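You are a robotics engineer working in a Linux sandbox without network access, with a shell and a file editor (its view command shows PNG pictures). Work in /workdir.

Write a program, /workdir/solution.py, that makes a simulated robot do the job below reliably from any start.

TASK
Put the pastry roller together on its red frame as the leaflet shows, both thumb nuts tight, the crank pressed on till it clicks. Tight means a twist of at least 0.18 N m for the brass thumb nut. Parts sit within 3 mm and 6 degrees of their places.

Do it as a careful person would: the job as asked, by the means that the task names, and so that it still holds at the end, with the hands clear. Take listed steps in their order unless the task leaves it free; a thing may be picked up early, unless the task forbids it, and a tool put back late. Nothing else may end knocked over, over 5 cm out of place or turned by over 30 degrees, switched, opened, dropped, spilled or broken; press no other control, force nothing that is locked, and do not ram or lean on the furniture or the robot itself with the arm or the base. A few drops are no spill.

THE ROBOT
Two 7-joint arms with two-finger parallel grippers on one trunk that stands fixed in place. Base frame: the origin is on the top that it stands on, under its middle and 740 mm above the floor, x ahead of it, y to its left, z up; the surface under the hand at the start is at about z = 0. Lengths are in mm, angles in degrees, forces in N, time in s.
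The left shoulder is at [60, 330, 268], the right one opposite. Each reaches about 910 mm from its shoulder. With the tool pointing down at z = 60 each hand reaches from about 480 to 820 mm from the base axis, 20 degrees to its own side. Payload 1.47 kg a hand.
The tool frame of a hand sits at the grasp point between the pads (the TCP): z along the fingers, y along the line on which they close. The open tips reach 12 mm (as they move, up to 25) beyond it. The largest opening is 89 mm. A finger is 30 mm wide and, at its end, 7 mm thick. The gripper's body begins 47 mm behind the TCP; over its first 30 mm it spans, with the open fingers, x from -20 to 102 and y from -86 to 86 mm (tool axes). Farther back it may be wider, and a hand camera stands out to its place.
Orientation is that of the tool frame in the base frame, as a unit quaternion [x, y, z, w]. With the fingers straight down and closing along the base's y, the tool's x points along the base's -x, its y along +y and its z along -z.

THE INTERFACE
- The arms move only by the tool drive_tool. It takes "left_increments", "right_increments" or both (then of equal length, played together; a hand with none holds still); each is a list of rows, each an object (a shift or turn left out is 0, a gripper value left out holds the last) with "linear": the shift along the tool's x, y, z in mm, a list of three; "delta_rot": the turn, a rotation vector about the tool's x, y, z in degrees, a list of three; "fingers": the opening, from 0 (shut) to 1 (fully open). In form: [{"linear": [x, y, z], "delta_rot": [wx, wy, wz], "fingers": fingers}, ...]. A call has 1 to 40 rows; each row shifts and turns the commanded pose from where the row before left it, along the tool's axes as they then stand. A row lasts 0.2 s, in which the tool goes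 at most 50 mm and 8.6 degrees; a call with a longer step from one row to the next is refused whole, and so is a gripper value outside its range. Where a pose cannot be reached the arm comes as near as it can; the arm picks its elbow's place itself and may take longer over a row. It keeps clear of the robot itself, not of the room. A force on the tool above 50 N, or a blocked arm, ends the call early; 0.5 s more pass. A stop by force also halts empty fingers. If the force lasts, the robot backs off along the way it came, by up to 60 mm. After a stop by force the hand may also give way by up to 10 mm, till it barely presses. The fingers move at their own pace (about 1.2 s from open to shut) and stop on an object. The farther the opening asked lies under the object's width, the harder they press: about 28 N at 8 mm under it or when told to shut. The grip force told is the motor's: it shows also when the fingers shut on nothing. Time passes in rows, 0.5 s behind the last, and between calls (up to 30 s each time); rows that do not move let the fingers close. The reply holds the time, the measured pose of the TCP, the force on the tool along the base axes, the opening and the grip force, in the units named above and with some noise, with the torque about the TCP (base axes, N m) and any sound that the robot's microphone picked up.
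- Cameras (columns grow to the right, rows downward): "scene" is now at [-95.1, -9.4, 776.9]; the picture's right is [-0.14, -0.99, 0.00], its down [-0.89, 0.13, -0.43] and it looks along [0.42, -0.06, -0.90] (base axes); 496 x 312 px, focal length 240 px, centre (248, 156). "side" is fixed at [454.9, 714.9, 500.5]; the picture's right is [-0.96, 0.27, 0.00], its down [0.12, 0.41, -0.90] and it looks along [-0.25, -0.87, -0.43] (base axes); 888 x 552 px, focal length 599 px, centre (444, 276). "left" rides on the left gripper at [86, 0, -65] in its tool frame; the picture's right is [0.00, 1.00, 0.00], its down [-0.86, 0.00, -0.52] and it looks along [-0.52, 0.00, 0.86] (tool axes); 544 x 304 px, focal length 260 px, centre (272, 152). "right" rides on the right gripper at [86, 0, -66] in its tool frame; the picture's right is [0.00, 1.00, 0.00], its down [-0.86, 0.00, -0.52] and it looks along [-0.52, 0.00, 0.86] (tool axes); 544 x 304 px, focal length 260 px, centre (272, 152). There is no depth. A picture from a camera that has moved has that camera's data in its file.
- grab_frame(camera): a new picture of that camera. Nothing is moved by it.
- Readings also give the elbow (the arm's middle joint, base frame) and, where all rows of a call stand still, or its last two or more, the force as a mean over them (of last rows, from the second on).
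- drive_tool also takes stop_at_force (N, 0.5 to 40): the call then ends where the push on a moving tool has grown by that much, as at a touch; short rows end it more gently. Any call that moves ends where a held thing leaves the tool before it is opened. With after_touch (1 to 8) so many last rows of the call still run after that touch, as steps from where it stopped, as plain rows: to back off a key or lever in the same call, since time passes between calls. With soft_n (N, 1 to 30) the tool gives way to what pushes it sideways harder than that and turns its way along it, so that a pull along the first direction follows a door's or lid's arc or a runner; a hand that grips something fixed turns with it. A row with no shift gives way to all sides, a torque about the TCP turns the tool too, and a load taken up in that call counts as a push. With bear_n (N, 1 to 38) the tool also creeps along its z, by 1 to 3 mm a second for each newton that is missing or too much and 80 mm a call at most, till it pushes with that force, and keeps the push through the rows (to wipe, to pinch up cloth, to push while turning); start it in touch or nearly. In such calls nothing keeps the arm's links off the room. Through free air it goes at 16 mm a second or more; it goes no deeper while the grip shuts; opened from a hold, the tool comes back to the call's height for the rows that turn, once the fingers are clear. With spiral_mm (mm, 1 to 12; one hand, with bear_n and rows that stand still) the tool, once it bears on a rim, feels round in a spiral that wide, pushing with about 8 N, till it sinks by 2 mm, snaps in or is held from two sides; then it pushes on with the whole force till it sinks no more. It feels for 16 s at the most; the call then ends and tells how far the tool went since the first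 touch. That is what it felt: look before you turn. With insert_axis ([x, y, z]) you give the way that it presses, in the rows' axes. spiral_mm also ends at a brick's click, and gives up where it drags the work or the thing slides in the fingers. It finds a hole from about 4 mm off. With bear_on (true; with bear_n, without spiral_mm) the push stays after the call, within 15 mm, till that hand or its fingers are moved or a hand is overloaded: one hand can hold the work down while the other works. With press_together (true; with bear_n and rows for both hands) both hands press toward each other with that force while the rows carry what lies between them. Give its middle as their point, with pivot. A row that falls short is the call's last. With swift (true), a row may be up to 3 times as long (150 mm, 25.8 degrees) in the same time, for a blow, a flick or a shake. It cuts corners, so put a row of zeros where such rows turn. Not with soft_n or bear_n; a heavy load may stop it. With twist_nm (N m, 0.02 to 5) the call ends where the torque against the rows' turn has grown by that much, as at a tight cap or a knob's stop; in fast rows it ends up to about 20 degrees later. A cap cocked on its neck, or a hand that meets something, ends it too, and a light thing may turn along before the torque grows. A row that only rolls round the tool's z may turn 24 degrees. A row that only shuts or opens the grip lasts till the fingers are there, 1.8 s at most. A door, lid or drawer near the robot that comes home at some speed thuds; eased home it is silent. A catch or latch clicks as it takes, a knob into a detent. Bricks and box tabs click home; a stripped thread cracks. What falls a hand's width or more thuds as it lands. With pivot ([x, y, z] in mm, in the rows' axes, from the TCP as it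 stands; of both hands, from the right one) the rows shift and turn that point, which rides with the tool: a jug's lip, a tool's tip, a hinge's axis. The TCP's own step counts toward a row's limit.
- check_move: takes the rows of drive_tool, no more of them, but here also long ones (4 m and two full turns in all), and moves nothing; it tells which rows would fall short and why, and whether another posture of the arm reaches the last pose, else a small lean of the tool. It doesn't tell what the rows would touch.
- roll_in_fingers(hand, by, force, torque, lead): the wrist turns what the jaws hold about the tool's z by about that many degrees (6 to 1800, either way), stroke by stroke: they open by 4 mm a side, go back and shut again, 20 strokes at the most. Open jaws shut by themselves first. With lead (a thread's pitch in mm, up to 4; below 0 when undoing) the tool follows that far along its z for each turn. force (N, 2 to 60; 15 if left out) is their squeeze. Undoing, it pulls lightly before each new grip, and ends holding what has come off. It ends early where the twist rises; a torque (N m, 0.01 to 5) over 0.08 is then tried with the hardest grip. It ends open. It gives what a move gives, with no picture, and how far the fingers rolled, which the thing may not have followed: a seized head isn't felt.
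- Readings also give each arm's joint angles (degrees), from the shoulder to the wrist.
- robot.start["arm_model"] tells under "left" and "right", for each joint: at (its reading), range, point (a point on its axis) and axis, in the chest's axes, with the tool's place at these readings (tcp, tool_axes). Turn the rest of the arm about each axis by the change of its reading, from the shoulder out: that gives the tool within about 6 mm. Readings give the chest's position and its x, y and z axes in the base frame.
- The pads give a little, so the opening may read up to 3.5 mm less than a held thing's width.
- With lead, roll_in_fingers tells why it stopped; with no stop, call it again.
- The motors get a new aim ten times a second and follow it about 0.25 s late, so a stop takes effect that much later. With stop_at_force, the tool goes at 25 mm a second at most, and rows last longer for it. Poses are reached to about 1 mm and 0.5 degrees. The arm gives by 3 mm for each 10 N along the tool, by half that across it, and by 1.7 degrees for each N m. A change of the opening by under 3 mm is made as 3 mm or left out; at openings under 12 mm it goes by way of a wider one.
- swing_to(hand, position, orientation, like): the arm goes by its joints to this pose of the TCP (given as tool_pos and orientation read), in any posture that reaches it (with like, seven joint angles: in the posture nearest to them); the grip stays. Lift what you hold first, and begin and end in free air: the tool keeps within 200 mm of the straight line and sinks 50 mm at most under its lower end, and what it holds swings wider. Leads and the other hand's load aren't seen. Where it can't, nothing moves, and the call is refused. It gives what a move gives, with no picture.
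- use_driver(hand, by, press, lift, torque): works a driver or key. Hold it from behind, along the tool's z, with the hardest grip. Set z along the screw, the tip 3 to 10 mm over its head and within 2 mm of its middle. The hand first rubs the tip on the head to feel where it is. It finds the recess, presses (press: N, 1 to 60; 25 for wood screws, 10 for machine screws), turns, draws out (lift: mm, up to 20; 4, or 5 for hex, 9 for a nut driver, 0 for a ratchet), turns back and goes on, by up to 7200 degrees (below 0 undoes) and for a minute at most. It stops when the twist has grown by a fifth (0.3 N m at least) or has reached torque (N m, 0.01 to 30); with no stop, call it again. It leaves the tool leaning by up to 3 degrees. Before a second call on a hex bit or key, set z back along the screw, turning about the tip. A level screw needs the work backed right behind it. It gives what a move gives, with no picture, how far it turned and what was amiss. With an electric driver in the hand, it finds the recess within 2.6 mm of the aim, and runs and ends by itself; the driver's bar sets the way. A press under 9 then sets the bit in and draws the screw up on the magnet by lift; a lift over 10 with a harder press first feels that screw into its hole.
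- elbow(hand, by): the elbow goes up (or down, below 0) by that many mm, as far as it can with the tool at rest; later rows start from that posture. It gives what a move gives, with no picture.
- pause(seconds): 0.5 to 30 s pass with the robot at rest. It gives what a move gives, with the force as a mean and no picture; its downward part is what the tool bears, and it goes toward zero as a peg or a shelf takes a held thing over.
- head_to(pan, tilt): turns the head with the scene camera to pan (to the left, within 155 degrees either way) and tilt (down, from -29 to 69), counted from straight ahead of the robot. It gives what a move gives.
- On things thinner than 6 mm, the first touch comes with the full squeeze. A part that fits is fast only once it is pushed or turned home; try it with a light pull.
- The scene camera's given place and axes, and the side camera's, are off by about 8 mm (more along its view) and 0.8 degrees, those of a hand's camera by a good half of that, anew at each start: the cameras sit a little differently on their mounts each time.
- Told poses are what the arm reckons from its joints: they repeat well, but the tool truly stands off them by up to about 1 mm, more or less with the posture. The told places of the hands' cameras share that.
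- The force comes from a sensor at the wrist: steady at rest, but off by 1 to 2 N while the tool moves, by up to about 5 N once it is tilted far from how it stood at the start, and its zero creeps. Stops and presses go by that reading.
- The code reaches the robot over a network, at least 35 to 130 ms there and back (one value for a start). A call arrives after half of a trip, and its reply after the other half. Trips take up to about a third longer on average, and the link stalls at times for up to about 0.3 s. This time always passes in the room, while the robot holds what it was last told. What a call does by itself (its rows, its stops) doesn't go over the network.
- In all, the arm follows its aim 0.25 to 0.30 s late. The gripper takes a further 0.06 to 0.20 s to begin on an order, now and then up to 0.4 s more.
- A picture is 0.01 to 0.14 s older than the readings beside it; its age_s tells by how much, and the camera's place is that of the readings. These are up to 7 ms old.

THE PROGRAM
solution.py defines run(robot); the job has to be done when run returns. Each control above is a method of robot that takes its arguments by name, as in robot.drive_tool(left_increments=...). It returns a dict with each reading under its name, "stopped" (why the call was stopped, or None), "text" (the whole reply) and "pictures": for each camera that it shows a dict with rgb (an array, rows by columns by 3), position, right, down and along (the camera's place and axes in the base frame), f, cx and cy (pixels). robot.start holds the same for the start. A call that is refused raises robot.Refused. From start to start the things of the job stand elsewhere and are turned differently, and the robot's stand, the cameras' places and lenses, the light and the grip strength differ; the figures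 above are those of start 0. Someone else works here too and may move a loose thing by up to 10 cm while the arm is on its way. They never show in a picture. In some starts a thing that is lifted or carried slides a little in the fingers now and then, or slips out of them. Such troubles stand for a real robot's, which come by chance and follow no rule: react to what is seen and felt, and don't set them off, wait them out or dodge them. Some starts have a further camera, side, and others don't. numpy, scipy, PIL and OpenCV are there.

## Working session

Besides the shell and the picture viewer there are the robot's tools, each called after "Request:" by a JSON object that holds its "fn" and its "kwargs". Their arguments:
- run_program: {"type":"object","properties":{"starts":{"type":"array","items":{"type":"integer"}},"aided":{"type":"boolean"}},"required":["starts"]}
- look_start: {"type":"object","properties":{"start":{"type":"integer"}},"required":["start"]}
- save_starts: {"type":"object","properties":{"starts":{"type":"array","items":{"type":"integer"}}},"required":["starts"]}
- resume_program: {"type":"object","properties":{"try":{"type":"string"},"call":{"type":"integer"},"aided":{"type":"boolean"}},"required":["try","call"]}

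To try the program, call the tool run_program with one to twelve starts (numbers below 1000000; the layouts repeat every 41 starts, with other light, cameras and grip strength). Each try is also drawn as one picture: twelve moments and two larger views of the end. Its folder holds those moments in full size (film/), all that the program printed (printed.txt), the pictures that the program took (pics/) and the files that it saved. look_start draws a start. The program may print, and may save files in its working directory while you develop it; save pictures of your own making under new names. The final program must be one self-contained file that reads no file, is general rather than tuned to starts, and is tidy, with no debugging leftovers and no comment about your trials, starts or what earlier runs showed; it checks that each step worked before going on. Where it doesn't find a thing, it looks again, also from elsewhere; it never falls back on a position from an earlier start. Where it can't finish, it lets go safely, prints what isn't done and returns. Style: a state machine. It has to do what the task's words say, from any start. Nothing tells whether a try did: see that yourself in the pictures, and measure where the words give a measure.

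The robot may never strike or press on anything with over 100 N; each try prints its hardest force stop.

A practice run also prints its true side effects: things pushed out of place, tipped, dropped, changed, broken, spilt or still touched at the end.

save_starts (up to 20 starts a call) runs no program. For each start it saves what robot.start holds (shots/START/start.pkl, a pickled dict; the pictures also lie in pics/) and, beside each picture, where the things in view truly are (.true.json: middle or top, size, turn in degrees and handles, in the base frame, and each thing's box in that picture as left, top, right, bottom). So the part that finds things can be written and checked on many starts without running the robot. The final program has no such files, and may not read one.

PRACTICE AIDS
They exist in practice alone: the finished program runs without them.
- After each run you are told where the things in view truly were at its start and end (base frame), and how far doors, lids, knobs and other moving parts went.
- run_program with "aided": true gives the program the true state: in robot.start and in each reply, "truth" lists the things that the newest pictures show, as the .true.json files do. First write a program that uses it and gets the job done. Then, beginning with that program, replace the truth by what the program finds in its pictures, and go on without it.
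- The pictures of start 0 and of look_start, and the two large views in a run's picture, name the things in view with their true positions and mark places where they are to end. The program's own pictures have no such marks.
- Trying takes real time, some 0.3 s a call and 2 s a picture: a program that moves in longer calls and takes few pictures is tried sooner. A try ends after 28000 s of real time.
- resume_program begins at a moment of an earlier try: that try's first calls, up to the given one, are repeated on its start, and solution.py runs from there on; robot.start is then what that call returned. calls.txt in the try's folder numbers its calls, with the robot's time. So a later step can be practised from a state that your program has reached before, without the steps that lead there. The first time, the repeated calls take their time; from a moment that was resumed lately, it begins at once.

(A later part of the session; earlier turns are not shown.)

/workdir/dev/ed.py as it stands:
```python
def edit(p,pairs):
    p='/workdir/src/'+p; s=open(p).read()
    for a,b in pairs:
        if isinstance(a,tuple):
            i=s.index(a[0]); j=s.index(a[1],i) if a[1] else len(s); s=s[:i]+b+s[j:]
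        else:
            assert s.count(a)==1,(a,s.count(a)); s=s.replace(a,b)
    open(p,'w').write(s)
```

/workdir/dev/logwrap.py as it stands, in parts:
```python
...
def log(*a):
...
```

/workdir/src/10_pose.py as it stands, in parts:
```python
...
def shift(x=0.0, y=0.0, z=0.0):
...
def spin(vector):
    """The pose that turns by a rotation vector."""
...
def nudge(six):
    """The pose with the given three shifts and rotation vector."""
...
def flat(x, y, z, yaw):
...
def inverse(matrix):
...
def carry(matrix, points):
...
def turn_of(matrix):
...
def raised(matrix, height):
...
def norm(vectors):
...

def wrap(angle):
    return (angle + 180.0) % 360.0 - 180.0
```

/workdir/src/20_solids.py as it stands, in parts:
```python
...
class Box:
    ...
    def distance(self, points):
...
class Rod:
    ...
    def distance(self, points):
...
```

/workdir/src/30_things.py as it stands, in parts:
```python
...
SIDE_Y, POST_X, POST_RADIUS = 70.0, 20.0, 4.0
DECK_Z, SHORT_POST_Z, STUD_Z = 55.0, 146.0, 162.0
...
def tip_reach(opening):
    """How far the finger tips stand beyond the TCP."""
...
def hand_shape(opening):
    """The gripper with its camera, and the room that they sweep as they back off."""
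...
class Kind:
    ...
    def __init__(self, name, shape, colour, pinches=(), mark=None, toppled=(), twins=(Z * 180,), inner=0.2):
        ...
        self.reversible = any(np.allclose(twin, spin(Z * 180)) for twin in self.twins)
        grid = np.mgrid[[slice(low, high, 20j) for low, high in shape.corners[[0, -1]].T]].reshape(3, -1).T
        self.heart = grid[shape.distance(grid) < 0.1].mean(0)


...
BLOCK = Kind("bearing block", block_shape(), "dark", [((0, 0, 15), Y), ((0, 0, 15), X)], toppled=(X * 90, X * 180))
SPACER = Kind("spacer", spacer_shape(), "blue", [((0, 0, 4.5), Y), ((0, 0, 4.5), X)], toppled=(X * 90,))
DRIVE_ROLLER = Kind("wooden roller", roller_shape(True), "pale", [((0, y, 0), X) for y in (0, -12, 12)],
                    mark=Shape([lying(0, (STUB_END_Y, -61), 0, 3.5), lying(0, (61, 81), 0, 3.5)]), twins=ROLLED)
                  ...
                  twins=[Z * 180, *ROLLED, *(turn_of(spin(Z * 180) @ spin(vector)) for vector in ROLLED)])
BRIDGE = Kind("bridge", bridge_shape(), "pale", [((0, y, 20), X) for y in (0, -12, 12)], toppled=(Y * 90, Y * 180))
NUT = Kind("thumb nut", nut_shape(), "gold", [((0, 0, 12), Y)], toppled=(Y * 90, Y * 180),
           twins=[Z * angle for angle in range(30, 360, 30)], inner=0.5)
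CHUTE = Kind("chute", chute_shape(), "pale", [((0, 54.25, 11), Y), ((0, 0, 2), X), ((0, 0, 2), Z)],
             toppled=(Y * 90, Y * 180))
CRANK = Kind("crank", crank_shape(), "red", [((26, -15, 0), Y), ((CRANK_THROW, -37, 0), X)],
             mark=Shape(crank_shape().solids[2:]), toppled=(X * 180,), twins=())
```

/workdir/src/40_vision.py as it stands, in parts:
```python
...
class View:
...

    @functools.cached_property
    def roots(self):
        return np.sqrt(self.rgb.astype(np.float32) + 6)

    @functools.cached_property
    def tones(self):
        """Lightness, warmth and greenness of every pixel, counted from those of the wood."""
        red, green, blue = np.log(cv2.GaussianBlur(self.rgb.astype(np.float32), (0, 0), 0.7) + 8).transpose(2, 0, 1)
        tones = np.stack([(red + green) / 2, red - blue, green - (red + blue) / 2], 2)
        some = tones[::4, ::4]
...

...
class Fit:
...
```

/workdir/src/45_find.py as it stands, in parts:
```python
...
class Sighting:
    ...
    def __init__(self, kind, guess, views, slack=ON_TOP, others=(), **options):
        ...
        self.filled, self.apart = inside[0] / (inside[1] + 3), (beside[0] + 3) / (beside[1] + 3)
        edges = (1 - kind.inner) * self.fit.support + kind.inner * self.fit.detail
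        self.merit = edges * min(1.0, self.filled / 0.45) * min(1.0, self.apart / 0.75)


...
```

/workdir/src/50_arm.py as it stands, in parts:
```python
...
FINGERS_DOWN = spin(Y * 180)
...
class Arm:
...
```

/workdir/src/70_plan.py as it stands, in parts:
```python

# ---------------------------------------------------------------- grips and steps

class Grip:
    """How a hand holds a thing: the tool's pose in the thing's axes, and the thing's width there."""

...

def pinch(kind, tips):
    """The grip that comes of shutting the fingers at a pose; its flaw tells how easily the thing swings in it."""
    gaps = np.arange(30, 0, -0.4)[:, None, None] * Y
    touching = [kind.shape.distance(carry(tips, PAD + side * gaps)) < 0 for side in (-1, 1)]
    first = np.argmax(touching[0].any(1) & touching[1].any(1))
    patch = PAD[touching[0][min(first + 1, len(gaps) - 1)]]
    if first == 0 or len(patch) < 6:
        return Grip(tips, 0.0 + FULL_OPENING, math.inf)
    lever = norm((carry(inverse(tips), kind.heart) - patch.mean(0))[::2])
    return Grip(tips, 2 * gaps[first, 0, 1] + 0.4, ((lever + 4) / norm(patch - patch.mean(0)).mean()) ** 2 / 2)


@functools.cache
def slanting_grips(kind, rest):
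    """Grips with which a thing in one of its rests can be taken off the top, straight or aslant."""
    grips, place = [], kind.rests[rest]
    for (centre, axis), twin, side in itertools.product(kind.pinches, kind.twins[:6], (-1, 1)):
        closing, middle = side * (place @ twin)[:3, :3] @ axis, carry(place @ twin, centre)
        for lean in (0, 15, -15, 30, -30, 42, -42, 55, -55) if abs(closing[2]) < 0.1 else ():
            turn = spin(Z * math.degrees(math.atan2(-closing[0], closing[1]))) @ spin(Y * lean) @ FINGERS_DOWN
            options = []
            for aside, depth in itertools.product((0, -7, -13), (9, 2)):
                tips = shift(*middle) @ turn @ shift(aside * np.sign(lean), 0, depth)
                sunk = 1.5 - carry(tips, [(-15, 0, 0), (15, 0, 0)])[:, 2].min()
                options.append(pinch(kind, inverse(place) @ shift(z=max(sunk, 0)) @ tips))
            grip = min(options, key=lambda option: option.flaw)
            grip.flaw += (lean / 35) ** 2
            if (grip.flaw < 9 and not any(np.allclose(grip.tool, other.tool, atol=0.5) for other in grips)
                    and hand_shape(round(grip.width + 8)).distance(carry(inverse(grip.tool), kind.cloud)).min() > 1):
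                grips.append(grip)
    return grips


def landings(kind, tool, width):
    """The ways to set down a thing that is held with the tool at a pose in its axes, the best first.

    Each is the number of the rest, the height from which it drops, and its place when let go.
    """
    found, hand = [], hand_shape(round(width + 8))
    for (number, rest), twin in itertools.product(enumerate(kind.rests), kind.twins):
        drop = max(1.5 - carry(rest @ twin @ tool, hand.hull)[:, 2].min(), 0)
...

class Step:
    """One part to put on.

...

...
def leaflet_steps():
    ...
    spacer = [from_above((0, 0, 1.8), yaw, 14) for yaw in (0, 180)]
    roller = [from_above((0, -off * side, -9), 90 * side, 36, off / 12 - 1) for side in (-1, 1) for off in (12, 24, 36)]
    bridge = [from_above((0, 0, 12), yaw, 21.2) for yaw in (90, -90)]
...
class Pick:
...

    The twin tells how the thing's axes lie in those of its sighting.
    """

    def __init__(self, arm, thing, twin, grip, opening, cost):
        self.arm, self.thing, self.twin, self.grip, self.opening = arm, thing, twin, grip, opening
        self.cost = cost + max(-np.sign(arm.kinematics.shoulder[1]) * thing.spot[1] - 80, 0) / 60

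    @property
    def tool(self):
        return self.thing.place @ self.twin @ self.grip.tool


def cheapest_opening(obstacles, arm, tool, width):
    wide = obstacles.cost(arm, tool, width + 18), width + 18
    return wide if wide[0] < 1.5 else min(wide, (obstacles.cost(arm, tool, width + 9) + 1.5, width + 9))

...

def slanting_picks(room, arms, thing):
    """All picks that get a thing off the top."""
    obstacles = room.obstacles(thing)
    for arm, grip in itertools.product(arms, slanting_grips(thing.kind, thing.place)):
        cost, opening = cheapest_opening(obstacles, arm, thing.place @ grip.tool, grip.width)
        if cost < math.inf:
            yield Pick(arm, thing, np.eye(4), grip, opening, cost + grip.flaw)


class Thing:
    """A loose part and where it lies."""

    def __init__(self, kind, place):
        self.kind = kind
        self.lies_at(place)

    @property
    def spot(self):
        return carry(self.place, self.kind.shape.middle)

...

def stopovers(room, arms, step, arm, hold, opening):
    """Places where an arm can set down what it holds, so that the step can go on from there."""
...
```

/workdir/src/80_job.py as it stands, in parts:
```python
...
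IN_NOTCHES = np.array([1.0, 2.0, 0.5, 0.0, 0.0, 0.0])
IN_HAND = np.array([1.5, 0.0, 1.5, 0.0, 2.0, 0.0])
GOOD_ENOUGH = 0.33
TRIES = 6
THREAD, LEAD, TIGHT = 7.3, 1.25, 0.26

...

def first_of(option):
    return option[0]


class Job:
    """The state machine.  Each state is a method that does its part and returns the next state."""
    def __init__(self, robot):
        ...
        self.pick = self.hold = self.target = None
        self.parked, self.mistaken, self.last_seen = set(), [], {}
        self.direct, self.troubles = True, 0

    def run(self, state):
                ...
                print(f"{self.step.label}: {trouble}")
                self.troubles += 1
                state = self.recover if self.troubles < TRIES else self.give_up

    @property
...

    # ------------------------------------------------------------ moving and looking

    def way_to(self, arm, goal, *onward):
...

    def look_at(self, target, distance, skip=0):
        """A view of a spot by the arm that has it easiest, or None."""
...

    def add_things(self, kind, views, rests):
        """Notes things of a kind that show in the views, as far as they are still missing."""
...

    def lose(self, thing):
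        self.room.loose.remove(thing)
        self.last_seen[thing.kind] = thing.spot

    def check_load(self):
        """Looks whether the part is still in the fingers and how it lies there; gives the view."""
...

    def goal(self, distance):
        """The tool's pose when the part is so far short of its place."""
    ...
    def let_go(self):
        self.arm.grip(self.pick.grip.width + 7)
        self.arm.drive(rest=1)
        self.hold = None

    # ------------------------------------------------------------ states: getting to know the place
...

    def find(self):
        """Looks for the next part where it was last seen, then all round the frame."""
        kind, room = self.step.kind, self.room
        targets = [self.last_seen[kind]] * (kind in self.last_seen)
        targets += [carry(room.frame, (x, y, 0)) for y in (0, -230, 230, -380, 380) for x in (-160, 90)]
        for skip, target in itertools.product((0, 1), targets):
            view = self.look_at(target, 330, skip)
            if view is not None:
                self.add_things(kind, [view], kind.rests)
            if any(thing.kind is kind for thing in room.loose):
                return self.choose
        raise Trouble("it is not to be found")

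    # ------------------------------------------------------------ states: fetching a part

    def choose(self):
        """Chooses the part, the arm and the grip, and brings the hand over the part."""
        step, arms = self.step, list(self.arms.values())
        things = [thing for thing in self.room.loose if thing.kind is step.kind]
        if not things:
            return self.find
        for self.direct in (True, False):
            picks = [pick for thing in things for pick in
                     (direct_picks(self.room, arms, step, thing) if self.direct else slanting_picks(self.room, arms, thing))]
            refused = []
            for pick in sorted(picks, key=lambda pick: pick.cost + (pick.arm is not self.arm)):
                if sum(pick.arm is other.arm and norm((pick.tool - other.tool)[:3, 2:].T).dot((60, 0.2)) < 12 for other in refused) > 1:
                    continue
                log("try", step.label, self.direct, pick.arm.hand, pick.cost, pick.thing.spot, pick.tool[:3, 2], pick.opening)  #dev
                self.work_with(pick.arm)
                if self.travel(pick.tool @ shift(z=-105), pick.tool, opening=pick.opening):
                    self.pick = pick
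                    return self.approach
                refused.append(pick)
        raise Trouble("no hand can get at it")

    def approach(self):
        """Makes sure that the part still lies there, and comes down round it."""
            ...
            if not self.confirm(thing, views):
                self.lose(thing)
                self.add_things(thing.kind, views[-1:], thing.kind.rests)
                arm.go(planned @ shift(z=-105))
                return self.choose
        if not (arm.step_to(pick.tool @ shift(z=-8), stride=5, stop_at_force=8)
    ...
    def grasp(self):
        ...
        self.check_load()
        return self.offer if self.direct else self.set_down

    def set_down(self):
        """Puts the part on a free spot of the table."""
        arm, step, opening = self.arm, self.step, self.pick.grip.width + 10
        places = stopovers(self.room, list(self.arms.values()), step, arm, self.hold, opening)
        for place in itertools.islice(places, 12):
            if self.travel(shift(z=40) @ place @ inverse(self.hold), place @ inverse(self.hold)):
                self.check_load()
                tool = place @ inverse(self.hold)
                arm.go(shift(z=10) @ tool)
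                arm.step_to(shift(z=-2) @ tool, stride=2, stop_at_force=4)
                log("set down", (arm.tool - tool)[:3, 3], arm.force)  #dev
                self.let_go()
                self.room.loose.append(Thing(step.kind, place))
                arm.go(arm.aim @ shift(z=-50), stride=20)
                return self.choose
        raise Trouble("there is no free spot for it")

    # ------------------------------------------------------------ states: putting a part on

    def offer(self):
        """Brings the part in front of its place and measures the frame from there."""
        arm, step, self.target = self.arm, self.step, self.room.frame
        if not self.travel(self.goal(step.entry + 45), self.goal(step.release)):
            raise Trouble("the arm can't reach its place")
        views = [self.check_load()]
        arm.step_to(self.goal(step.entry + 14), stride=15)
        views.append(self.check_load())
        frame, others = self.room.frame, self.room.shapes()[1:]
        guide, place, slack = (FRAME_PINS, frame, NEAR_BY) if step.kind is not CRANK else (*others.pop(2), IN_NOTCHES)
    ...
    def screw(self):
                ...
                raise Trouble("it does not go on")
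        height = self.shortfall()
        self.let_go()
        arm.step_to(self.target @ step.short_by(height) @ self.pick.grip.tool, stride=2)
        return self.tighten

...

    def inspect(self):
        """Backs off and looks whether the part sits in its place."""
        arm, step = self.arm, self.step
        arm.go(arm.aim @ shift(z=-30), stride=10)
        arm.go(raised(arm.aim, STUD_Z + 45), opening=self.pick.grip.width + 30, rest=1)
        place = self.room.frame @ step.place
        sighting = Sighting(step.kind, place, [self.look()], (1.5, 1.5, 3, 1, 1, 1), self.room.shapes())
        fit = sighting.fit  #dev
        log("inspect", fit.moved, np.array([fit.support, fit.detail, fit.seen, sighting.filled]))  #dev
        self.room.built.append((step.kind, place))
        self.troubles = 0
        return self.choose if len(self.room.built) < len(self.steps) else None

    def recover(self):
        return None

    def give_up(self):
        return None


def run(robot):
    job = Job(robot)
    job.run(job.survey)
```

```bash
cd /workdir; python3 - <<'E'
exec(open('dev/ed.py').read())
edit('30_things.py',[
('''        grid = np.mgrid[[slice(low, high, 20j) for low, high in shape.corners[[0, -1]].T]].reshape(3, -1).T
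        self.heart = grid[shape.distance(grid) < 0.1].mean(0)
''','''
    @functools.cached_property
    def skin(self):
        return self.shape.cloud(0.9)

    def rest_of(self, place):
        """The number of the rest that a place comes nearest to."""
        return int(np.argmax([rest[2, :3] @ place[2, :3] for rest in self.rests]))
'''),
('''[((0, y, 20), X) for y in (0, -12, 12)], toppled=(Y * 90, Y * 180))''','''[((0, 0, 20), X), ((-16, SIDE_Y, 12), Y)], toppled=(Y * 90, Y * 180))'''),
('''[((0, 54.25, 11), Y), ((0, 0, 2), X), ((0, 0, 2), Z)],
             toppled=(Y * 90, Y * 180))''','''[((0, 54.25, 12), Y), ((-16, 54.25, 12), Y), ((0, 0, 2), X)],
             toppled=(Y * 90, Y * 180))'''),
])
edit('70_plan.py',[
(("PAD = ","class Step"),'''def pinch(kind, tips):
    """The grip that comes of shutting the fingers at a pose, or None; its flaw tells how easily the thing swings."""
    points = carry(inverse(tips), kind.skin)
    between = points[np.all(np.abs(points + 15 * Z) < (15, 36, 15), 1)]
    if len(between) < 20 or abs(between[:, 1].max() + between[:, 1].min()) > 1:
        return None
    width = np.ptp(between[:, 1])
    patch = between[between[:, 1] > width / 2 - 0.5, ::2]
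    lever, size = norm(points[:, ::2].mean(0) - patch.mean(0)), norm(patch - patch.mean(0)).mean() + 0.1
    grip = Grip(tips, width, ((lever + 3) / size) ** 2 / 2)
    clear = hand_shape(round(width + 8)).distance(carry(inverse(grip.tool), kind.cloud)).min() > 1
    return grip if clear and grip.flaw < 8 else None


def landings(kind, tool, width):
    """The ways to set down a thing that is held with the tool at a pose in its axes, the best first.

    Each is its awkwardness, the number of the rest and the thing's place when it is let go.
    """
    found, hand = [], hand_shape(round(width + 8))
    for (number, rest), twin in itertools.product(enumerate(kind.rests), kind.twins):
        drop = max(1.5 - carry(rest @ twin @ tool, hand.hull)[:, 2].min(), 0)
        if (rest @ twin @ tool)[2, 2] < -0.55 and drop < 10:
            found.append((20 * number + drop / 2, number, shift(z=drop) @ rest @ twin))
    return sorted(found, key=first_of)


@functools.cache
def slanting_grips(kind, rest):
    """Grips that take a thing off the top, straight or aslant, and can set it down the right way up or nearer to it."""
    grips, place = [], kind.rests[rest]
    for (centre, axis), twin, side in itertools.product(kind.pinches, kind.twins[:6], (-1, 1)):
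        closing, middle = side * (place @ twin)[:3, :3] @ axis, carry(place @ twin, centre)
        for lean in (0, 15, -15, 30, -30, 38, -38, 45, -45, 55, -55) if abs(closing[2]) < 0.1 else ():
            turn = spin(Z * math.degrees(math.atan2(-closing[0], closing[1]))) @ spin(Y * lean) @ FINGERS_DOWN
            options = []
            for aside, depth in itertools.product((0, -6, 6, -12, 12), (9, 4, -1)):
                tips = shift(*middle) @ turn @ shift(aside, 0, depth)
                sunk = 1.5 - carry(tips, [(-15, 0, 0), (15, 0, 0)])[:, 2].min()
                grip = pinch(kind, inverse(place) @ shift(z=max(sunk, 0)) @ tips)
                for awkwardness, number, _ in landings(kind, grip.tool, grip.width)[:1] if grip else ():
                    grip.flaw += (lean / 35) ** 2 + awkwardness
                    options += [grip] * (number < max(rest, 1))
            for grip in sorted(options, key=lambda option: option.flaw)[:1]:
                grips += [grip] * all(np.abs(grip.tool - other.tool).max() > 0.1 for other in grips)
    return grips


''')])
edit('80_job.py',[('''def first_of(option):
    return option[0]


''','')])
edit('10_pose.py',[('def wrap(angle):\n    return (angle + 180.0) % 360.0 - 180.0','def first_of(option):\n    return option[0]')])
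E
grep -n "wrap(" src/*.py
cat > dev/t_grips.py <<'E'
exec(open('/workdir/dev/lab.py').read())
for kind in (BLOCK,SPACER,DRIVE_ROLLER,BRIDGE,NUT,CHUTE,CRANK):
    for r in range(len(kind.rests)):
        t=time.time(); gs=slanting_grips(kind,r); rows={}
        for g in gs:
            T=kind.rests[r]@g.tool
            rows.setdefault((round(g.width),round(np.degrees(np.arccos(-T[2,2])))),set()).add(round(float(g.flaw),1))
        print(kind.name,r,len(kind.skin),len(gs),round(time.time()-t,1),'s',' '.join(f'{k}:{sorted(v)[:2]}' for k,v in sorted(rows.items())))
E
python3 dev/t_grips.py
```

```text
bearing block 0 24256 40 2.6 s (14, 0):[0.1] (15, 15):[5.2] (15, 30):[1.5] (15, 38):[2.0] (15, 45):[1.9, 3.7] (15, 55):[6.6] (55, 0):[0.7] (55, 15):[0.9] (55, 30):[1.3] (55, 38):[1.6] (55, 45):[2.1, 6.4] (55, 55):[2.9]
bearing block 1 24256 4 1.3 s (55, 38):[5.5] (55, 45):[5.5] (55, 55):[5.3]
bearing block 2 24256 8 2.6 s (55, 38):[23.3] (55, 45):[24.3] (55, 55):[24.7]
spacer 0 6020 38 0.8 s (14, 0):[0.1] (14, 15):[0.7] (14, 30):[1.6] (14, 38):[2.3] (14, 45):[2.8, 10.0] (14, 55):[3.5] (55, 0):[1.2] (55, 15):[1.7] (55, 30):[2.8] (55, 38):[3.3] (55, 45):[3.5] (55, 55):[4.4]
spacer 1 6020 3 0.4 s (55, 45):[12.4] (55, 55):[10.9]
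wooden roller 0 32470 55 2.1 s (35, 0):[0.2] (35, 15):[0.3, 0.4] (35, 30):[0.8, 0.9] (35, 38):[1.2, 1.3] (35, 45):[1.7, 1.8] (35, 55):[2.5, 2.6]
bridge 0 48284 20 3.0 s (21, 0):[0.4] (21, 15):[0.6] (21, 30):[1.1] (21, 38):[1.6] (21, 45):[2.2, 3.9] (21, 55):[3.1]
bridge 1 48284 0 1.3 s 
bridge 2 48284 4 3.4 s (15, 45):[29.6]
thumb nut 0 5272 120 1.5 s (25, 0):[1.0] (25, 15):[1.2] (25, 30):[1.7] (25, 38):[2.2] (25, 45):[2.7, 7.0] (25, 55):[3.5] (26, 0):[1.2] (26, 15):[1.4] (26, 30):[1.9] (26, 38):[2.4] (26, 45):[2.9, 7.2] (26, 55):[3.7]
thumb nut 1 5272 5 0.3 s (25, 38):[4.1] (25, 45):[4.9, 14.0] (25, 55):[5.7]
thumb nut 2 5272 48 1.5 s (15, 38):[24.1, 24.6] (16, 38):[23.6] (25, 45):[25.5] (25, 55):[25.2] (26, 45):[26.0, 26.3] (26, 55):[25.3, 25.4]
chute 0 42990 90 3.7 s (4, 0):[1.1, 1.2] (4, 15):[1.5, 1.6] (4, 30):[3.7, 3.9] (4, 38):[5.0, 7.6] (4, 45):[5.7, 6.6] (4, 55):[4.6, 5.6] (54, 0):[0.1] (54, 15):[2.0] (54, 30):[3.9] (54, 38):[5.0] (54, 45):[4.7] (54, 55):[6.8]
chute 1 42990 17 1.9 s (4, 38):[4.3, 5.0] (4, 45):[5.4, 5.7] (4, 55):[6.1, 6.2]
chute 2 42990 0 3.3 s 
crank 0 14440 34 0.5 s (6, 0):[0.6] (6, 30):[1.3, 2.4] (6, 38):[1.7, 2.2] (6, 45):[2.2, 2.9] (6, 55):[3.1, 4.0] (19, 0):[2.2] (19, 15):[1.8, 2.4] (19, 30):[3.5, 5.9] (19, 38):[4.2, 6.3] (19, 45):[4.9, 5.4] (19, 55):[6.4, 7.1]
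crank 1 14440 0 0.5 s 
```

```bash
cd /workdir; python3 - <<'E'
exec(open('dev/ed.py').read())
edit('70_plan.py',[
("< (15, 36, 15), 1)]","< (16.5, 36, 15), 1)]"),
("off / 12 - 1)","off / 6 - 2)"),
(("def slanting_picks","class Thing"),'''def slanting_picks(room, arms, thing):
    """The picks that get a thing off the top, to set it down where it is handier."""
    obstacles, rest = room.obstacles(thing), thing.kind.rest_of(thing.place)
    for arm, grip in itertools.product(arms, slanting_grips(thing.kind, rest)):
        for twin in thing.kind.twins_in(thing.place, rest)[:1]:
            cost, opening = cheapest_opening(obstacles, arm, thing.place @ twin @ grip.tool, grip.width)
            if cost < math.inf:
                yield Pick(arm, thing, twin, grip, opening, cost + grip.flaw + DETOUR, direct=False)


def ranked_picks(room, arms, step, things):
    """All picks, the best first."""
    picks = [pick for thing in things for pick in direct_picks(room, arms, step, thing)]
    yield from sorted((pick for pick in picks if pick.cost < DETOUR), key=lambda pick: pick.cost + (pick.arm is not arms[0]))
    picks += [pick for thing in things for pick in slanting_picks(room, arms, thing)]
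    yield from sorted((pick for pick in picks if pick.cost >= DETOUR), key=lambda pick: pick.cost)


'''),
("""    def __init__(self, arm, thing, twin, grip, opening, cost):
        self.arm, self.thing, self.twin, self.grip, self.opening = arm, thing, twin, grip, opening
""","""    def __init__(self, arm, thing, twin, grip, opening, cost, direct=True):
        self.arm, self.thing, self.twin, self.grip, self.opening = arm, thing, twin, grip, opening
        self.direct = direct
"""),
("""        return self.thing.place @ self.twin @ self.grip.tool
""","""        return self.thing.place @ self.twin @ self.grip.tool

    def is_like(self, other):
        apart = self.tool - other.tool
        return self.arm is other.arm and norm(apart[:3, 3]) < 30 and np.abs(apart[:3, :3]).max() < 0.2
"""),
("    The twin tells how the thing's axes lie in those of its sighting.\n","    The twin tells how the thing's axes lie in those of its sighting.  After a direct pick the\n    thing can go straight to its place.\n"),
("# ---------------------------------------------------------------- grips and steps\n","# ---------------------------------------------------------------- grips and steps\n\nDETOUR = 11.0\n"),
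(("def stopovers",None),'''def stopovers(room, arms, step, hold, width):
    """Places where the first arm can set down what it holds; first those from which the step can go on."""
    kind, obstacles, arm = step.kind, room.obstacles(), arms[0]
    spots, free = room.free_spots(norm(kind.shape.corners[0] - kind.shape.middle) * 0.7 + 15)
    reach = norm(spots[:, None, :2] - [one.kinematics.shoulder[:2] for one in arms])
    merit = np.minimum(free, 90) - 0.5 * np.maximum(260 - reach.min(1), 0) - 0.08 * norm(spots - arm.tool[:3, 3])
    chosen, unhandy = [], []
    for spot in spots[np.argsort(-merit)]:
        chosen += [spot] * (len(chosen) < 12 and all(norm(spot - other) > 50 for other in chosen))
    hanging = FINGERS_DOWN @ hold
    lowest = min(carry(hanging, kind.shape.hull)[:, 2].min(), -tip_reach(width) - 1.5)
    ways = [landing[1:] for landing in landings(kind, inverse(hold), width)[:1]] + [(1, shift(z=-lowest) @ hanging)]
    for (rest, landing), spot in itertools.product(ways, chosen):
        centred = shift(*-carry(landing, kind.shape.middle)[:2]) @ landing
        places = [flat(*spot, yaw) @ centred for yaw in range(0, 360, 30)]
        costs = [obstacles.cost(arm, place @ inverse(hold), width + 8) for place in places]
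        for cost, k in sorted(zip(costs, range(12)))[:6:2]:
            if cost < 10 and obstacles.clearance(kind.shape, places[k]) > 15:
                later = () if rest else direct_picks(room, arms, step, Thing(kind, places[k]))
                if any(pick.cost < DETOUR - 2 for pick in later):
                    yield places[k]
                else:
                    unhandy.append(places[k])
            if rest and unhandy:
                yield unhandy.pop(0)
    yield from unhandy
''')])
edit('30_things.py',[('''        """The number of the rest that a place comes nearest to."""
        return int(np.argmax([rest[2, :3] @ place[2, :3] for rest in self.rests]))
''','''        """The number of the rest that a place comes nearest to, and the twin after which it does."""
        options = [(-round(rest[2, :3] @ (place @ twin)[2, :3], 3), number, twin)
                   for twin in self.twins for number, rest in enumerate(self.rests)]
        return min(options, key=first_of)[1:]
''')])
edit('70_plan.py',[('''    obstacles, rest = room.obstacles(thing), thing.kind.rest_of(thing.place)
    for arm, grip in itertools.product(arms, slanting_grips(thing.kind, rest)):
        for twin in thing.kind.twins_in(thing.place, rest)[:1]:
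            cost, opening = cheapest_opening(obstacles, arm, thing.place @ twin @ grip.tool, grip.width)
            if cost < math.inf:
                yield Pick(arm, thing, twin, grip, opening, cost + grip.flaw + DETOUR, direct=False)
''','''    obstacles, (rest, twin) = room.obstacles(thing), thing.kind.rest_of(thing.place)
    for arm, grip in itertools.product(arms, slanting_grips(thing.kind, rest)):
        cost, opening = cheapest_opening(obstacles, arm, thing.place @ twin @ grip.tool, grip.width)
        if cost < math.inf:
            yield Pick(arm, thing, twin, grip, opening, cost + grip.flaw + DETOUR, direct=False)
''')])

edit('80_job.py',[
('''        self.direct, self.troubles = True, 0
''','''        self.barred, self.setbacks = [], 0
'''),
('''                self.troubles += 1
                state = self.recover if self.troubles < TRIES else self.give_up
''','''                self.setbacks += 1
                state = self.recover if self.setbacks < PATIENCE else self.give_up if state != self.give_up else None
        for step in self.steps[len(self.room.built):]:
            print(f"Not done: {step.label}")
'''),
("TRIES = 6\n","PATIENCE = 10\n"),
('''    # ------------------------------------------------------------ moving and looking
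''','''    @property
    def both(self):
        """The arms, the working one first."""
        return sorted(self.arms.values(), key=lambda arm: arm is not self.arm)

    # ------------------------------------------------------------ moving and looking
'''),
(("    def lose(self","    def goal(self"),'''    def lose(self, spot):
        """Notes that the part is no longer where it was, but somewhere near a spot."""
        self.last_seen, self.hold = spot * (1, 1, 0), None
        self.setbacks += 1

    def check_load(self):
        """Looks whether the part is still in the fingers and how it lies there; gives the view."""
        arm, kind, width, view = self.arm, self.step.kind, self.pick.grip.width, self.look()
        pads, expected = arm.tool @ shift(z=tip_reach(width) - 6), arm.tool @ self.hold

        def tried(x, z, turn):
            guess = pads @ nudge((x, 0, z, 0, turn, 0)) @ inverse(pads) @ expected
            sighting = Sighting(kind, guess, [view], IN_HAND, pivot=pads, reaches=(6, 4, 2.5, 1.5, 1.5))
            return sighting.likeness - 0.1 * bool(x or z or turn), sighting

        likeness, sighting = tried(0, 0, 0)
        log("load", arm.opening, sighting.fit.moved, np.array([likeness, sighting.fit.support, sighting.fit.detail, sighting.filled]))  #dev
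        if likeness < 0.62 and arm.opening > width - 4:
            likeness, sighting = max([tried(0, 0, turn) for turn in (0, 10, -10, 22, -22, 36, -36, 52, -52, 70, -70, 88, -88)]
                                     + [tried(x, z, 0) for x in (-6, 0, 6) for z in (-6, 0, 6)], key=first_of)
            log("  slid", likeness, (inverse(pads) @ sighting.place @ inverse(expected) @ pads)[:3, 3], turn_of(inverse(expected) @ sighting.place))  #dev
        if arm.opening < width - 4 or (likeness < 0.25 and width < 9):
            self.lose(carry(expected, kind.shape.middle))
            self.mistaken = []
            raise Trouble("it slipped out of the fingers")
        if norm(carry(sighting.place, kind.shape.corners) - carry(expected, kind.shape.corners)).max() > 2.2:
            self.hold = inverse(arm.tool) @ sighting.place
        view.load = [(kind.shape, arm.tool @ self.hold)]
        return view

    def is_askew(self):
        """Whether the part lies so far off its planned grip that it can't be put on."""
        off = self.hold @ self.pick.grip.tool
        return norm(turn_of(off)) > 12 or norm(off[:3, 3]) > 9

'''),
(("    def find(self","    def approach(self"),'''    def find(self):
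        """Looks for a missing part where it was last seen, then all round the frame."""
        kind, room, known = self.step.kind, self.room, len(self.room.loose)
        near = [self.last_seen] * (self.last_seen is not None)
        for target in near + [carry(room.frame, (x, y, 0)) for y in (0, -240, 240, -380, 380) for x in (-170, 90)]:
            self.add_things(kind, self.look_at(target, 300, 2), kind.rests)
            if len(room.loose) > known:
                self.last_seen = None
                return self.choose
        self.last_seen, self.mistaken = None, []
        self.setbacks += 3
        raise Trouble("it is not to be found")

    # ------------------------------------------------------------ states: fetching a part

    def choose(self):
        """Chooses the part, the arm and the grip, and brings the hand over the part."""
        step, refused = self.step, []
        things = [thing for thing in self.room.loose if thing.kind is step.kind]
        if self.setbacks >= PATIENCE:
            raise Trouble("it has been tried too often")
        if self.last_seen is not None or not things:
            return self.find
        for pick in ranked_picks(self.room, self.both, step, things):
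            if (pick.arm, pick.grip) not in self.barred and not any(pick.is_like(other) for other in refused):
                log("try", step.label, pick.direct, pick.arm.hand, pick.cost, pick.thing.spot, pick.tool[:3, 2], pick.opening)  #dev
                self.work_with(pick.arm)
                if self.travel(pick.tool @ shift(z=-105), pick.tool, opening=pick.opening):
                    self.pick = pick
                    return self.approach
                refused.append(pick)
        self.room.loose.remove(things[0])
        self.lose(things[0].spot)
        raise Trouble("no hand can get at it")

'''),
("self.parked, self.mistaken, self.last_seen = set(), [], {}","self.parked, self.mistaken, self.last_seen = set(), [], None"),
(("    def look_at(self","    def add_things"),'''    def look_at(self, target, distance, count):
        """Views of a spot from so many sides, by the arm that has it easiest."""
        obstacles, views = self.room.obstacles(), []
        options = [(cost + 3 * (arm is not self.arm) + 9 * (not arm.camera.calibrated), arm, tool)
                   for arm in self.both for cost, tool in viewpoints(obstacles, arm, target, distance)]
        for _, arm, tool in sorted(options, key=first_of)[:count + 2]:
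            if len(views) < count:
                self.work_with(arm)
                views += [self.look()] if self.travel(tool, opening=0) else []
        return views

'''),
('''                self.lose(thing)
                self.add_things(thing.kind, views[-1:], thing.kind.rests)
                arm.go(planned @ shift(z=-105))
''','''                self.room.loose.remove(thing)
                self.lose(thing.spot)
                arm.go(planned @ shift(z=-105))
'''),
("return self.offer if self.direct else self.set_down","return self.offer if pick.direct and not self.is_askew() else self.set_down"),
(("    def set_down(self","    # ------------------------------------------------------------ states: putting"),'''    def set_down(self):
        """Puts the part on a free spot of the table."""
        arm, step, planned = self.arm, self.step, self.hold
        self.setbacks += 1
        for place in itertools.islice(stopovers(self.room, self.both, step, planned, self.pick.grip.width), 12):
            tool = place @ inverse(planned)
            if self.travel(shift(z=65) @ tool, tool):
                self.check_load()
                swung = norm(turn_of(inverse(planned) @ self.hold)) > 12
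                if swung and self.setbacks < PATIENCE - 3:
                    return self.set_down
                if arm.drive(shift(z=12) @ tool, stride=5, stop_at_force=5):
                    arm.step_to(shift(z=-2) @ tool, stride=2, stop_at_force=5)
                log("set down", (arm.tool - tool)[:3, 3], arm.force)  #dev
                self.let_go()
                if swung or step.kind.rest_of(self.pick.thing.place)[0] or step.kind.rest_of(place)[0]:
                    self.last_seen = place[:3, 3] * (1, 1, 0)
                else:
                    self.room.loose.append(Thing(step.kind, place))
                arm.go(arm.aim @ shift(z=-50), stride=20)
                return self.choose
        raise Trouble("there is no free spot for it")

'''),
('''            raise Trouble("the arm can't reach its place")
        views = [self.check_load()]
''','''            self.barred.append((arm, self.pick.grip))
            raise Trouble("the arm can't reach its place")
        views = [self.check_load()]
        if self.is_askew():
            return self.set_down
'''),
(("    def inspect(self","def run(robot)"),'''    def inspect(self):
        """Backs off and looks whether the part sits in its place."""
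        arm, step, room = self.arm, self.step, self.room
        arm.go(arm.aim @ shift(z=-30), stride=10)
        arm.go(raised(arm.aim, STUD_Z + 45), opening=self.pick.grip.width + 30, rest=1)
        place, views = room.frame @ step.place, [self.look()]
        for more in (0, 2):
            views = self.look_at(place[:3, 3], 230, more) if more else views
            fit = Fit(step.kind.shape, place, views, IN_PLACE, others=room.shapes())
            log("inspect", fit.moved, np.array([fit.support, fit.detail, fit.seen]))  #dev
            if fit.support > 0.6 and norm(fit.moved[:3]) < 3.5:
                room.built.append((step.kind, place))
                self.barred, self.mistaken, self.setbacks = [], [], 0
                return self.choose if len(room.built) < len(self.steps) else self.withdraw
        self.lose(place[:3, 3])
        raise Trouble("it is not in its place")

    # ------------------------------------------------------------ states: troubles and the end

    def back_off(self):
        """Draws the hand out of where it is, the way it came."""
        arm = self.arm
        if self.hold is None:
            if arm.squeeze > 5 and arm.opening > 1 and self.pick:
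                arm.grip(max(self.pick.opening, arm.opening + 7))
            away = arm.aim @ shift(z=-60)
        elif self.target is not None:
            away = self.goal(self.step.entry + 30)
        else:
            away = shift(z=40) @ arm.aim
        self.target = None
        if arm.aim[2, 3] < 260:
            arm.drive(away, stride=5, stop_at_force=25)
        arm.raise_elbow()

    def recover(self):
        """Frees the hand and takes up the step anew."""
        self.back_off()
        if self.room.frame is None or self.views:
            self.views = []
            return self.survey
        if self.hold is not None:
            self.check_load()
        return self.choose if self.hold is None else self.set_down

    def give_up(self):
        """Lets go safely."""
        self.back_off()
        if self.hold is not None:
            self.set_down()
        return self.withdraw if self.room.frame is not None else None

    def withdraw(self):
        """Takes the hands clear of the work."""
        self.work_with(None)
        return None


'''),
("IN_HAND =","IN_PLACE = np.array([0.6, 0.6, 3.0, 1.0, 1.0, 1.0])\nIN_HAND ="),
("""        self.arm.drive(rest=1)
        self.hold = None
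""","""        self.arm.drive(rest=1)
        self.hold = self.target = None
"""),
("""        height = self.shortfall()
        self.let_go()
        arm.step_to(self.target @ step.short_by(height) @ self.pick.grip.tool, stride=2)
""","""        centred = self.target @ step.short_by(self.shortfall()) @ self.pick.grip.tool
        self.let_go()
        arm.step_to(centred, stride=2)
"""),
("""        arm, step, self.target = self.arm, self.step, self.room.frame
        if not self.travel(self.goal(step.entry + 45), self.goal(step.release)):
""","""        arm, step, frame = self.arm, self.step, self.room.frame
        if not self.travel(*(frame @ step.short_by(distance) @ inverse(self.hold) for distance in (step.entry + 45, step.release))):
"""),
("""        arm.step_to(self.goal(step.entry + 14), stride=15)
""","""        self.target = frame
        arm.step_to(self.goal(step.entry + 14), stride=15)
"""),
("frame, others = self.room.frame, self.room.shapes()[1:]","others = self.room.shapes()[1:]"),
])
edit('45_find.py',[('''        edges = (1 - kind.inner) * self.fit.support + kind.inner * self.fit.detail
        self.merit = edges * min(1.0, self.filled / 0.45) * min(1.0, self.apart / 0.75)
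''','''        self.likeness = ((1 - kind.inner) * self.fit.support + kind.inner * self.fit.detail) * min(1.0, self.filled / 0.45)
        self.merit = self.likeness * min(1.0, self.apart / 0.75)
''')])
E
cat dev/t_plan.py
```

```text
exec(open('/workdir/dev/lab.py').read())
NAMES={'bearing block':BLOCK,'roller spacer':SPACER,'wooden drive roller':DRIVE_ROLLER,'white top roller':TOP_ROLLER,'roller bridge':BRIDGE,'brass thumb nut':NUT,'feed chute':CHUTE,'roller crank':CRANK}
def true_place(t):
    k=NAMES[t['name']]; yaw=t['yaw']+{BLOCK:90,SPACER:90,DRIVE_ROLLER:0,TOP_ROLLER:0,BRIDGE:90,NUT:0,CHUTE:90,CRANK:0}[k]
    P=flat(0,0,0,yaw)@k.rests[0]; P[:2,3]+=(np.array(t['centre'])-carry(P,k.shape.middle))[:2]
    return k,P
class FakeRobot:
    def __init__(s,n): s.start=dict(start(n)); s.start.setdefault('stopped',None); s.start.setdefault('text','')
def fake(s):
    r=FakeRobot(s); arms=[Arm(r,'left'),Arm(r,'right')]
    room=Room(); T=things(s)
    lf=[t for t in T if t['name']=='pastry roller leaflet']
    if lf: fx,fy=lf[0]['centre'][0]-279,lf[0]['centre'][1]; fx=290 if fx<315 else 340
    else: fx,fy={3:(340,-360),5:(290,-130),29:(340,-290)}[s]
    w=[t for t in T if t['name']=='wooden drive roller'][0]
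    ly=fy; fy=w['centre'][1]+147
    room.frame=flat(fx,fy,0,0)
    room.loose=[Thing(*true_place(t)) for t in T if t['name'] in NAMES]
    x,y=CELLS[...,0],CELLS[...,1]
    room.bare=(y>fy-390)&(x<fx+375)&~((abs(y-ly)<215)&(x>fx+180))&~((y>fy+420)&(x>fx+170))&(STANDS.distance(CELLS)>3)
    room.outline()
    return room,arms,w['centre'][1]-fy
if __name__=='__main__':
  for s in eval(sys.argv[1]):
    room,arms,dy=fake(s); t0=time.time(); line=''
    for step in leaflet_steps():
        ths=[t for t in room.loose if t.kind is step.kind]
        if not ths: line+=' ?'; continue
        P=[p for t in ths for p in direct_picks(room,arms,step,t)]
        if P: p=min(P,key=lambda p:p.cost); line+=f' {step.kind.name[:2]}{p.arm.hand[0].upper()}{p.cost:.0f}'
        else:
            P=[p for t in ths for p in slanting_picks(room,arms,t)]
            if not P: line+=f' {step.kind.name[:2]}XXXX{ths[0].spot[:2].round()}'; p=Pick(arms[0],ths[0],0,0,0,0)
            else:
                p=min(P,key=lambda p:p.cost); so=next(stopovers(room,arms,step,p.arm,inverse(p.grip.tool),p.opening),None)
                line+=f' {step.kind.name[:2]}~{p.arm.hand[0].upper()}{p.cost:.0f}/{np.degrees(np.arccos(-p.tool[2,2])):.0f}'+('' if so is not None else 'NOSTOP')
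        room.loose.remove(p.thing); room.built.append((step.kind,room.frame@step.place))
    print(s,room.frame[:2,3],'%.0f %.0fs'%(dy,time.time()-t0),line,flush=True)
```

```bash
cd /workdir; python3 - <<'E'
s=open('dev/t_plan.py').read()
a=s.index("        P=[p for t in ths for p in direct_picks"); b=s.index("        room.loose.remove(p.thing)")
s=s[:a]+'''        p=next(ranked_picks(room,arms[::-1],step,ths),None)
        if p is None: line+=f' {step.kind.name[:2]}XXXX{ths[0].spot[:2].round()}'; p=Pick(arms[0],ths[0],0,0,0,0)
        elif p.direct: line+=f' {step.kind.name[:2]}{p.arm.hand[0].upper()}{p.cost:.0f}'*int(p.cost>6 or p.arm.hand=='left')
        else:
            room.loose.remove(p.thing)
            so=next(stopovers(room,sorted(arms,key=lambda a:a is not p.arm),step,inverse(p.grip.tool),p.grip.width),None)
            ok=so is not None and any(q.cost<DETOUR for q in direct_picks(room,arms,step,Thing(step.kind,so)))
            room.loose.append(p.thing)
            line+=f' {step.kind.name[:2]}~{p.arm.hand[0].upper()}{p.cost-DETOUR:.0f}/{np.degrees(np.arccos(-p.tool[2,2])):.0f}w{p.grip.width:.0f}'+('' if ok else 'NOSTOP' if so is None else 'UNHANDY')
'''+s[b:]
open('dev/t_plan.py','w').write(s)
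E
(python3 dev/t_plan.py "range(0,20)" > /tmp/p1.txt 2>&1 & python3 dev/t_plan.py "range(20,40)" > /tmp/p2.txt 2>&1; wait); cat /tmp/p1.txt /tmp/p2.txt
```

```text
0 [290. -60.] -147 9s  beR7 beR7 beL10 th~R5/30w26 ch~R5/38w4
1 [340. -12.] -147 6s  spR12 beR12 be~L2/38w15 thL0 thL0 chL13
2 [ 340. -263.] -147 3s  be~R1/30w15 be~R3/30w15 th~R3/38w25
3 [ 340. -363.] -147 3s  sp~R3/38w14 sp~R4/38w55 th~R1/15w25
4 [340. -47.] -147 5s  beL1 br~L2/30w21 thR7
5 [ 290. -119.] -147 5s  beL0 beL3 brL0 thXXXX[210. -61.]
6 [340. -63.] -147 2s  beL0 sp~R5/15w55 beL11 brL0 thR9
7 [340. -87.] -147 3s  spL1 beR12 brL0
8 [340. -22.] -147 4s  beL0 beR10 be~L1/15w55 brL1 th~L3/38w26 ch~R5/38w4
9 [340. -57.] -147 4s  sp~R1/15w14 be~R1/30w55 brL0 thR6 th~L2/38w25 chL14
10 [ 290. -110.] -147 5s  spR9 be~L2/38w15 be~R8/38w55 brL0 chL14 cr~R1/30w6
11 [ 340. -268.] -147 3s  sp~R2/30w55 beL13 be~R2/38w55
12 [340. -93.] -147 2s  spL2 beL0 beR8 brL0 chL7
13 [290. -73.] -147 3s  spL0 spL10 beL0 beL5 brL1 chL11
14 [290. -16.] -147 4s  beL1 spL0 spL1 beR13 be~L2/38w15 brL0 cr~R2/38w6
15 [340. -53.] -147 3s  spL0 beL0 th~L3/38w26 chL8
16 [340. -68.] -147 2s  spR12 be~L2/38w55 thL0 thL0 ch~R4/30w4
17 [340. -73.] -147 2s  beL0 sp~R2/0w55 beL0 beR11 brL0 thL0 cr~R2/30w6
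18 [340. -65.] -147 3s  spL1 spL1 beR9 beR10 brL0 th~L3/38w25 ch~R6/38w4
19 [ 340. -175.] -147 3s  spXXXX[ 354. -272.] be~L2/38w55 thL0 chL13
20 [290. -55.] -147 7s  spR11 beL4 brL0 thL1 chL14
21 [340. -56.] -147 3s  spL2 sp~L4/38w55 beL1 brL0 thL4 chL14
22 [ 340. -255.] -147 5s  be~R2/38w15 be~R3/38w15
23 [290. -52.] -147 2s  sp~L3/30w14 beL0
24 [290.  -4.] -147 3s  beL2 be~L2/30w15 be~L2/38w55 brL0
25 [290. -36.] -147 2s  beL1 beL2 beR7 brL0 thR10 chL3
26 [ 340. -256.] -147 9s  be~R2/38w55 be~L3/15w55 be~R10/55w15 th~R4/15w26 ch~R4/30w4
27 [ 340. -258.] -147 4s  spL0 sp~L19/0w14 beL16 be~R12/45w55 brL3 ch~R3/15w4
28 [ 340. -149.] -147 2s  spL6 beL0
29 [ 340. -264.] -147 4s  be~R2/30w55 th~R4/38w26
30 [290. -14.] -147 4s  be~L3/38w15 be~L3/0w55 be~R5/15w55 brL0 thL0 thL0 chL11
31 [290. -35.] -147 4s  beL0 beR8 be~L2/38w55 brL0 thL2 th~L3/38w26 chL0 cr~R2/38w6
32 [340. -68.] -147 3s  spL0 beR8 brL0 crR9
33 [340. -57.] -147 2s  beL0 be~L2/38w55 brL0
34 [290. -63.] -147 4s  spR13 sp~L4/38w14 be~L2/15w55 brL0
35 [ 340. -134.] -147 2s  spL2 brL0 thL0 chL13
36 [ 290. -105.] -147 6s  spL7 be~R4/38w55 brL0 th~R2/15w26 ch~R4/30w4
37 [ 340. -252.] -147 2s  spR7 be~R2/38w15 brL1
38 [ 340. -279.] -147 3s  beL13 be~L18/0w14 thL0 ch~R3/15w4
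39 [ 340. -132.] -147 2s 
```

```bash
cd /workdir; cat > dev/x.py <<'E'
def EXPERIMENT(job,name):
    job.last_seen=None; job.barred=[]; job.setbacks=0; job.target=None
    job.run(getattr(job,name))
E
python3 dev/build.py dev /workdir/runs/023_start0/cp/0448_choose.pkl dev/x.py
```

```text
(no output)
```

Request:
{"fn": "resume_program", "kwargs": {"try": "023_start0", "call": 448, "aided": true}}

```text
start 0: the program ran to its end; ended at 1110 s after 145 calls; force stops 0; side effects: roller crank is still touched; picture: runs/024_start0/film.png
truly, at the start (base frame, mm): bearing block middle [266.0, 285.0, 15.0], turned 63.0 degrees; bearing block middle [434.0, 80.0, 15.0], turned -17.0 degrees; roller spacer middle [401.0, -126.0, 5.0], turned 155.0 degrees; bearing block middle [150.0, -175.0, 15.0], turned 127.0 degrees; bearing block middle [165.0, 166.0, 15.0], turned 44.0 degrees; roller spacer middle [146.0, -51.0, 5.0], turned -49.0 degrees; wooden drive roller middle [320.0, -207.0, 18.0], turned -79.0 degrees; white top roller middle [362.0, -294.0, 18.0], turned -82.0 degrees; roller bridge middle [314.0, 134.0, 12.0], turned -176.0 degrees; feed chute middle [161.0, -287.0, 9.0], turned -87.0 degrees; brass thumb nut middle [94.0, 30.0, 9.0], turned -5.0 degrees; brass thumb nut middle [394.0, 12.0, 9.0], turned 163.0 degrees; roller crank middle [371.0, -379.0, 10.0], turned 15.0 degrees; pastry roller leaflet middle [568.0, -67.0, 133.0], turned -90.0 degrees; pink tiffin tier middle [275.0, -560.0, 15.0], turned 0.0 degrees; blue tiffin lid middle [275.0, -688.0, 14.0], turned 0.0 degrees
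truly, at the end (base frame, mm): bearing block middle [290.0, -130.0, 70.0], turned -90.0 degrees; bearing block middle [290.0, 10.0, 70.0], turned -90.0 degrees; roller spacer middle [290.0, 10.0, 89.0], turned 89.0 degrees; bearing block middle [290.0, -130.0, 109.0], turned -90.0 degrees; bearing block middle [290.0, 10.0, 109.0], turned -90.0 degrees; roller spacer middle [290.0, -130.0, 89.0], turned -90.0 degrees; wooden drive roller middle [290.0, -69.0, 79.0], turned 180.0 degrees; white top roller middle [290.0, -60.0, 118.0], turned 0.0 degrees; roller bridge middle [290.0, -60.0, 136.0], turned -90.0 degrees; feed chute middle [234.0, -59.0, 102.0], turned 90.0 degrees; brass thumb nut middle [310.0, -130.0, 157.0], turned 42.0 degrees; brass thumb nut middle [270.0, 10.0, 157.0], turned 86.0 degrees; roller crank middle [307.0, -190.0, 59.0], turned 0.0 degrees; pastry roller leaflet middle [568.0, -67.0, 133.0], turned -90.0 degrees; stamp spring middle [340.0, 612.0, 11.0], turned -90.0 degrees; stamp spring middle [340.0, 540.0, 11.0], turned -90.0 degrees
[593] t=1110 == press (crank)
Not done: crank
clock 1110.3 real 507 cpu 18
```

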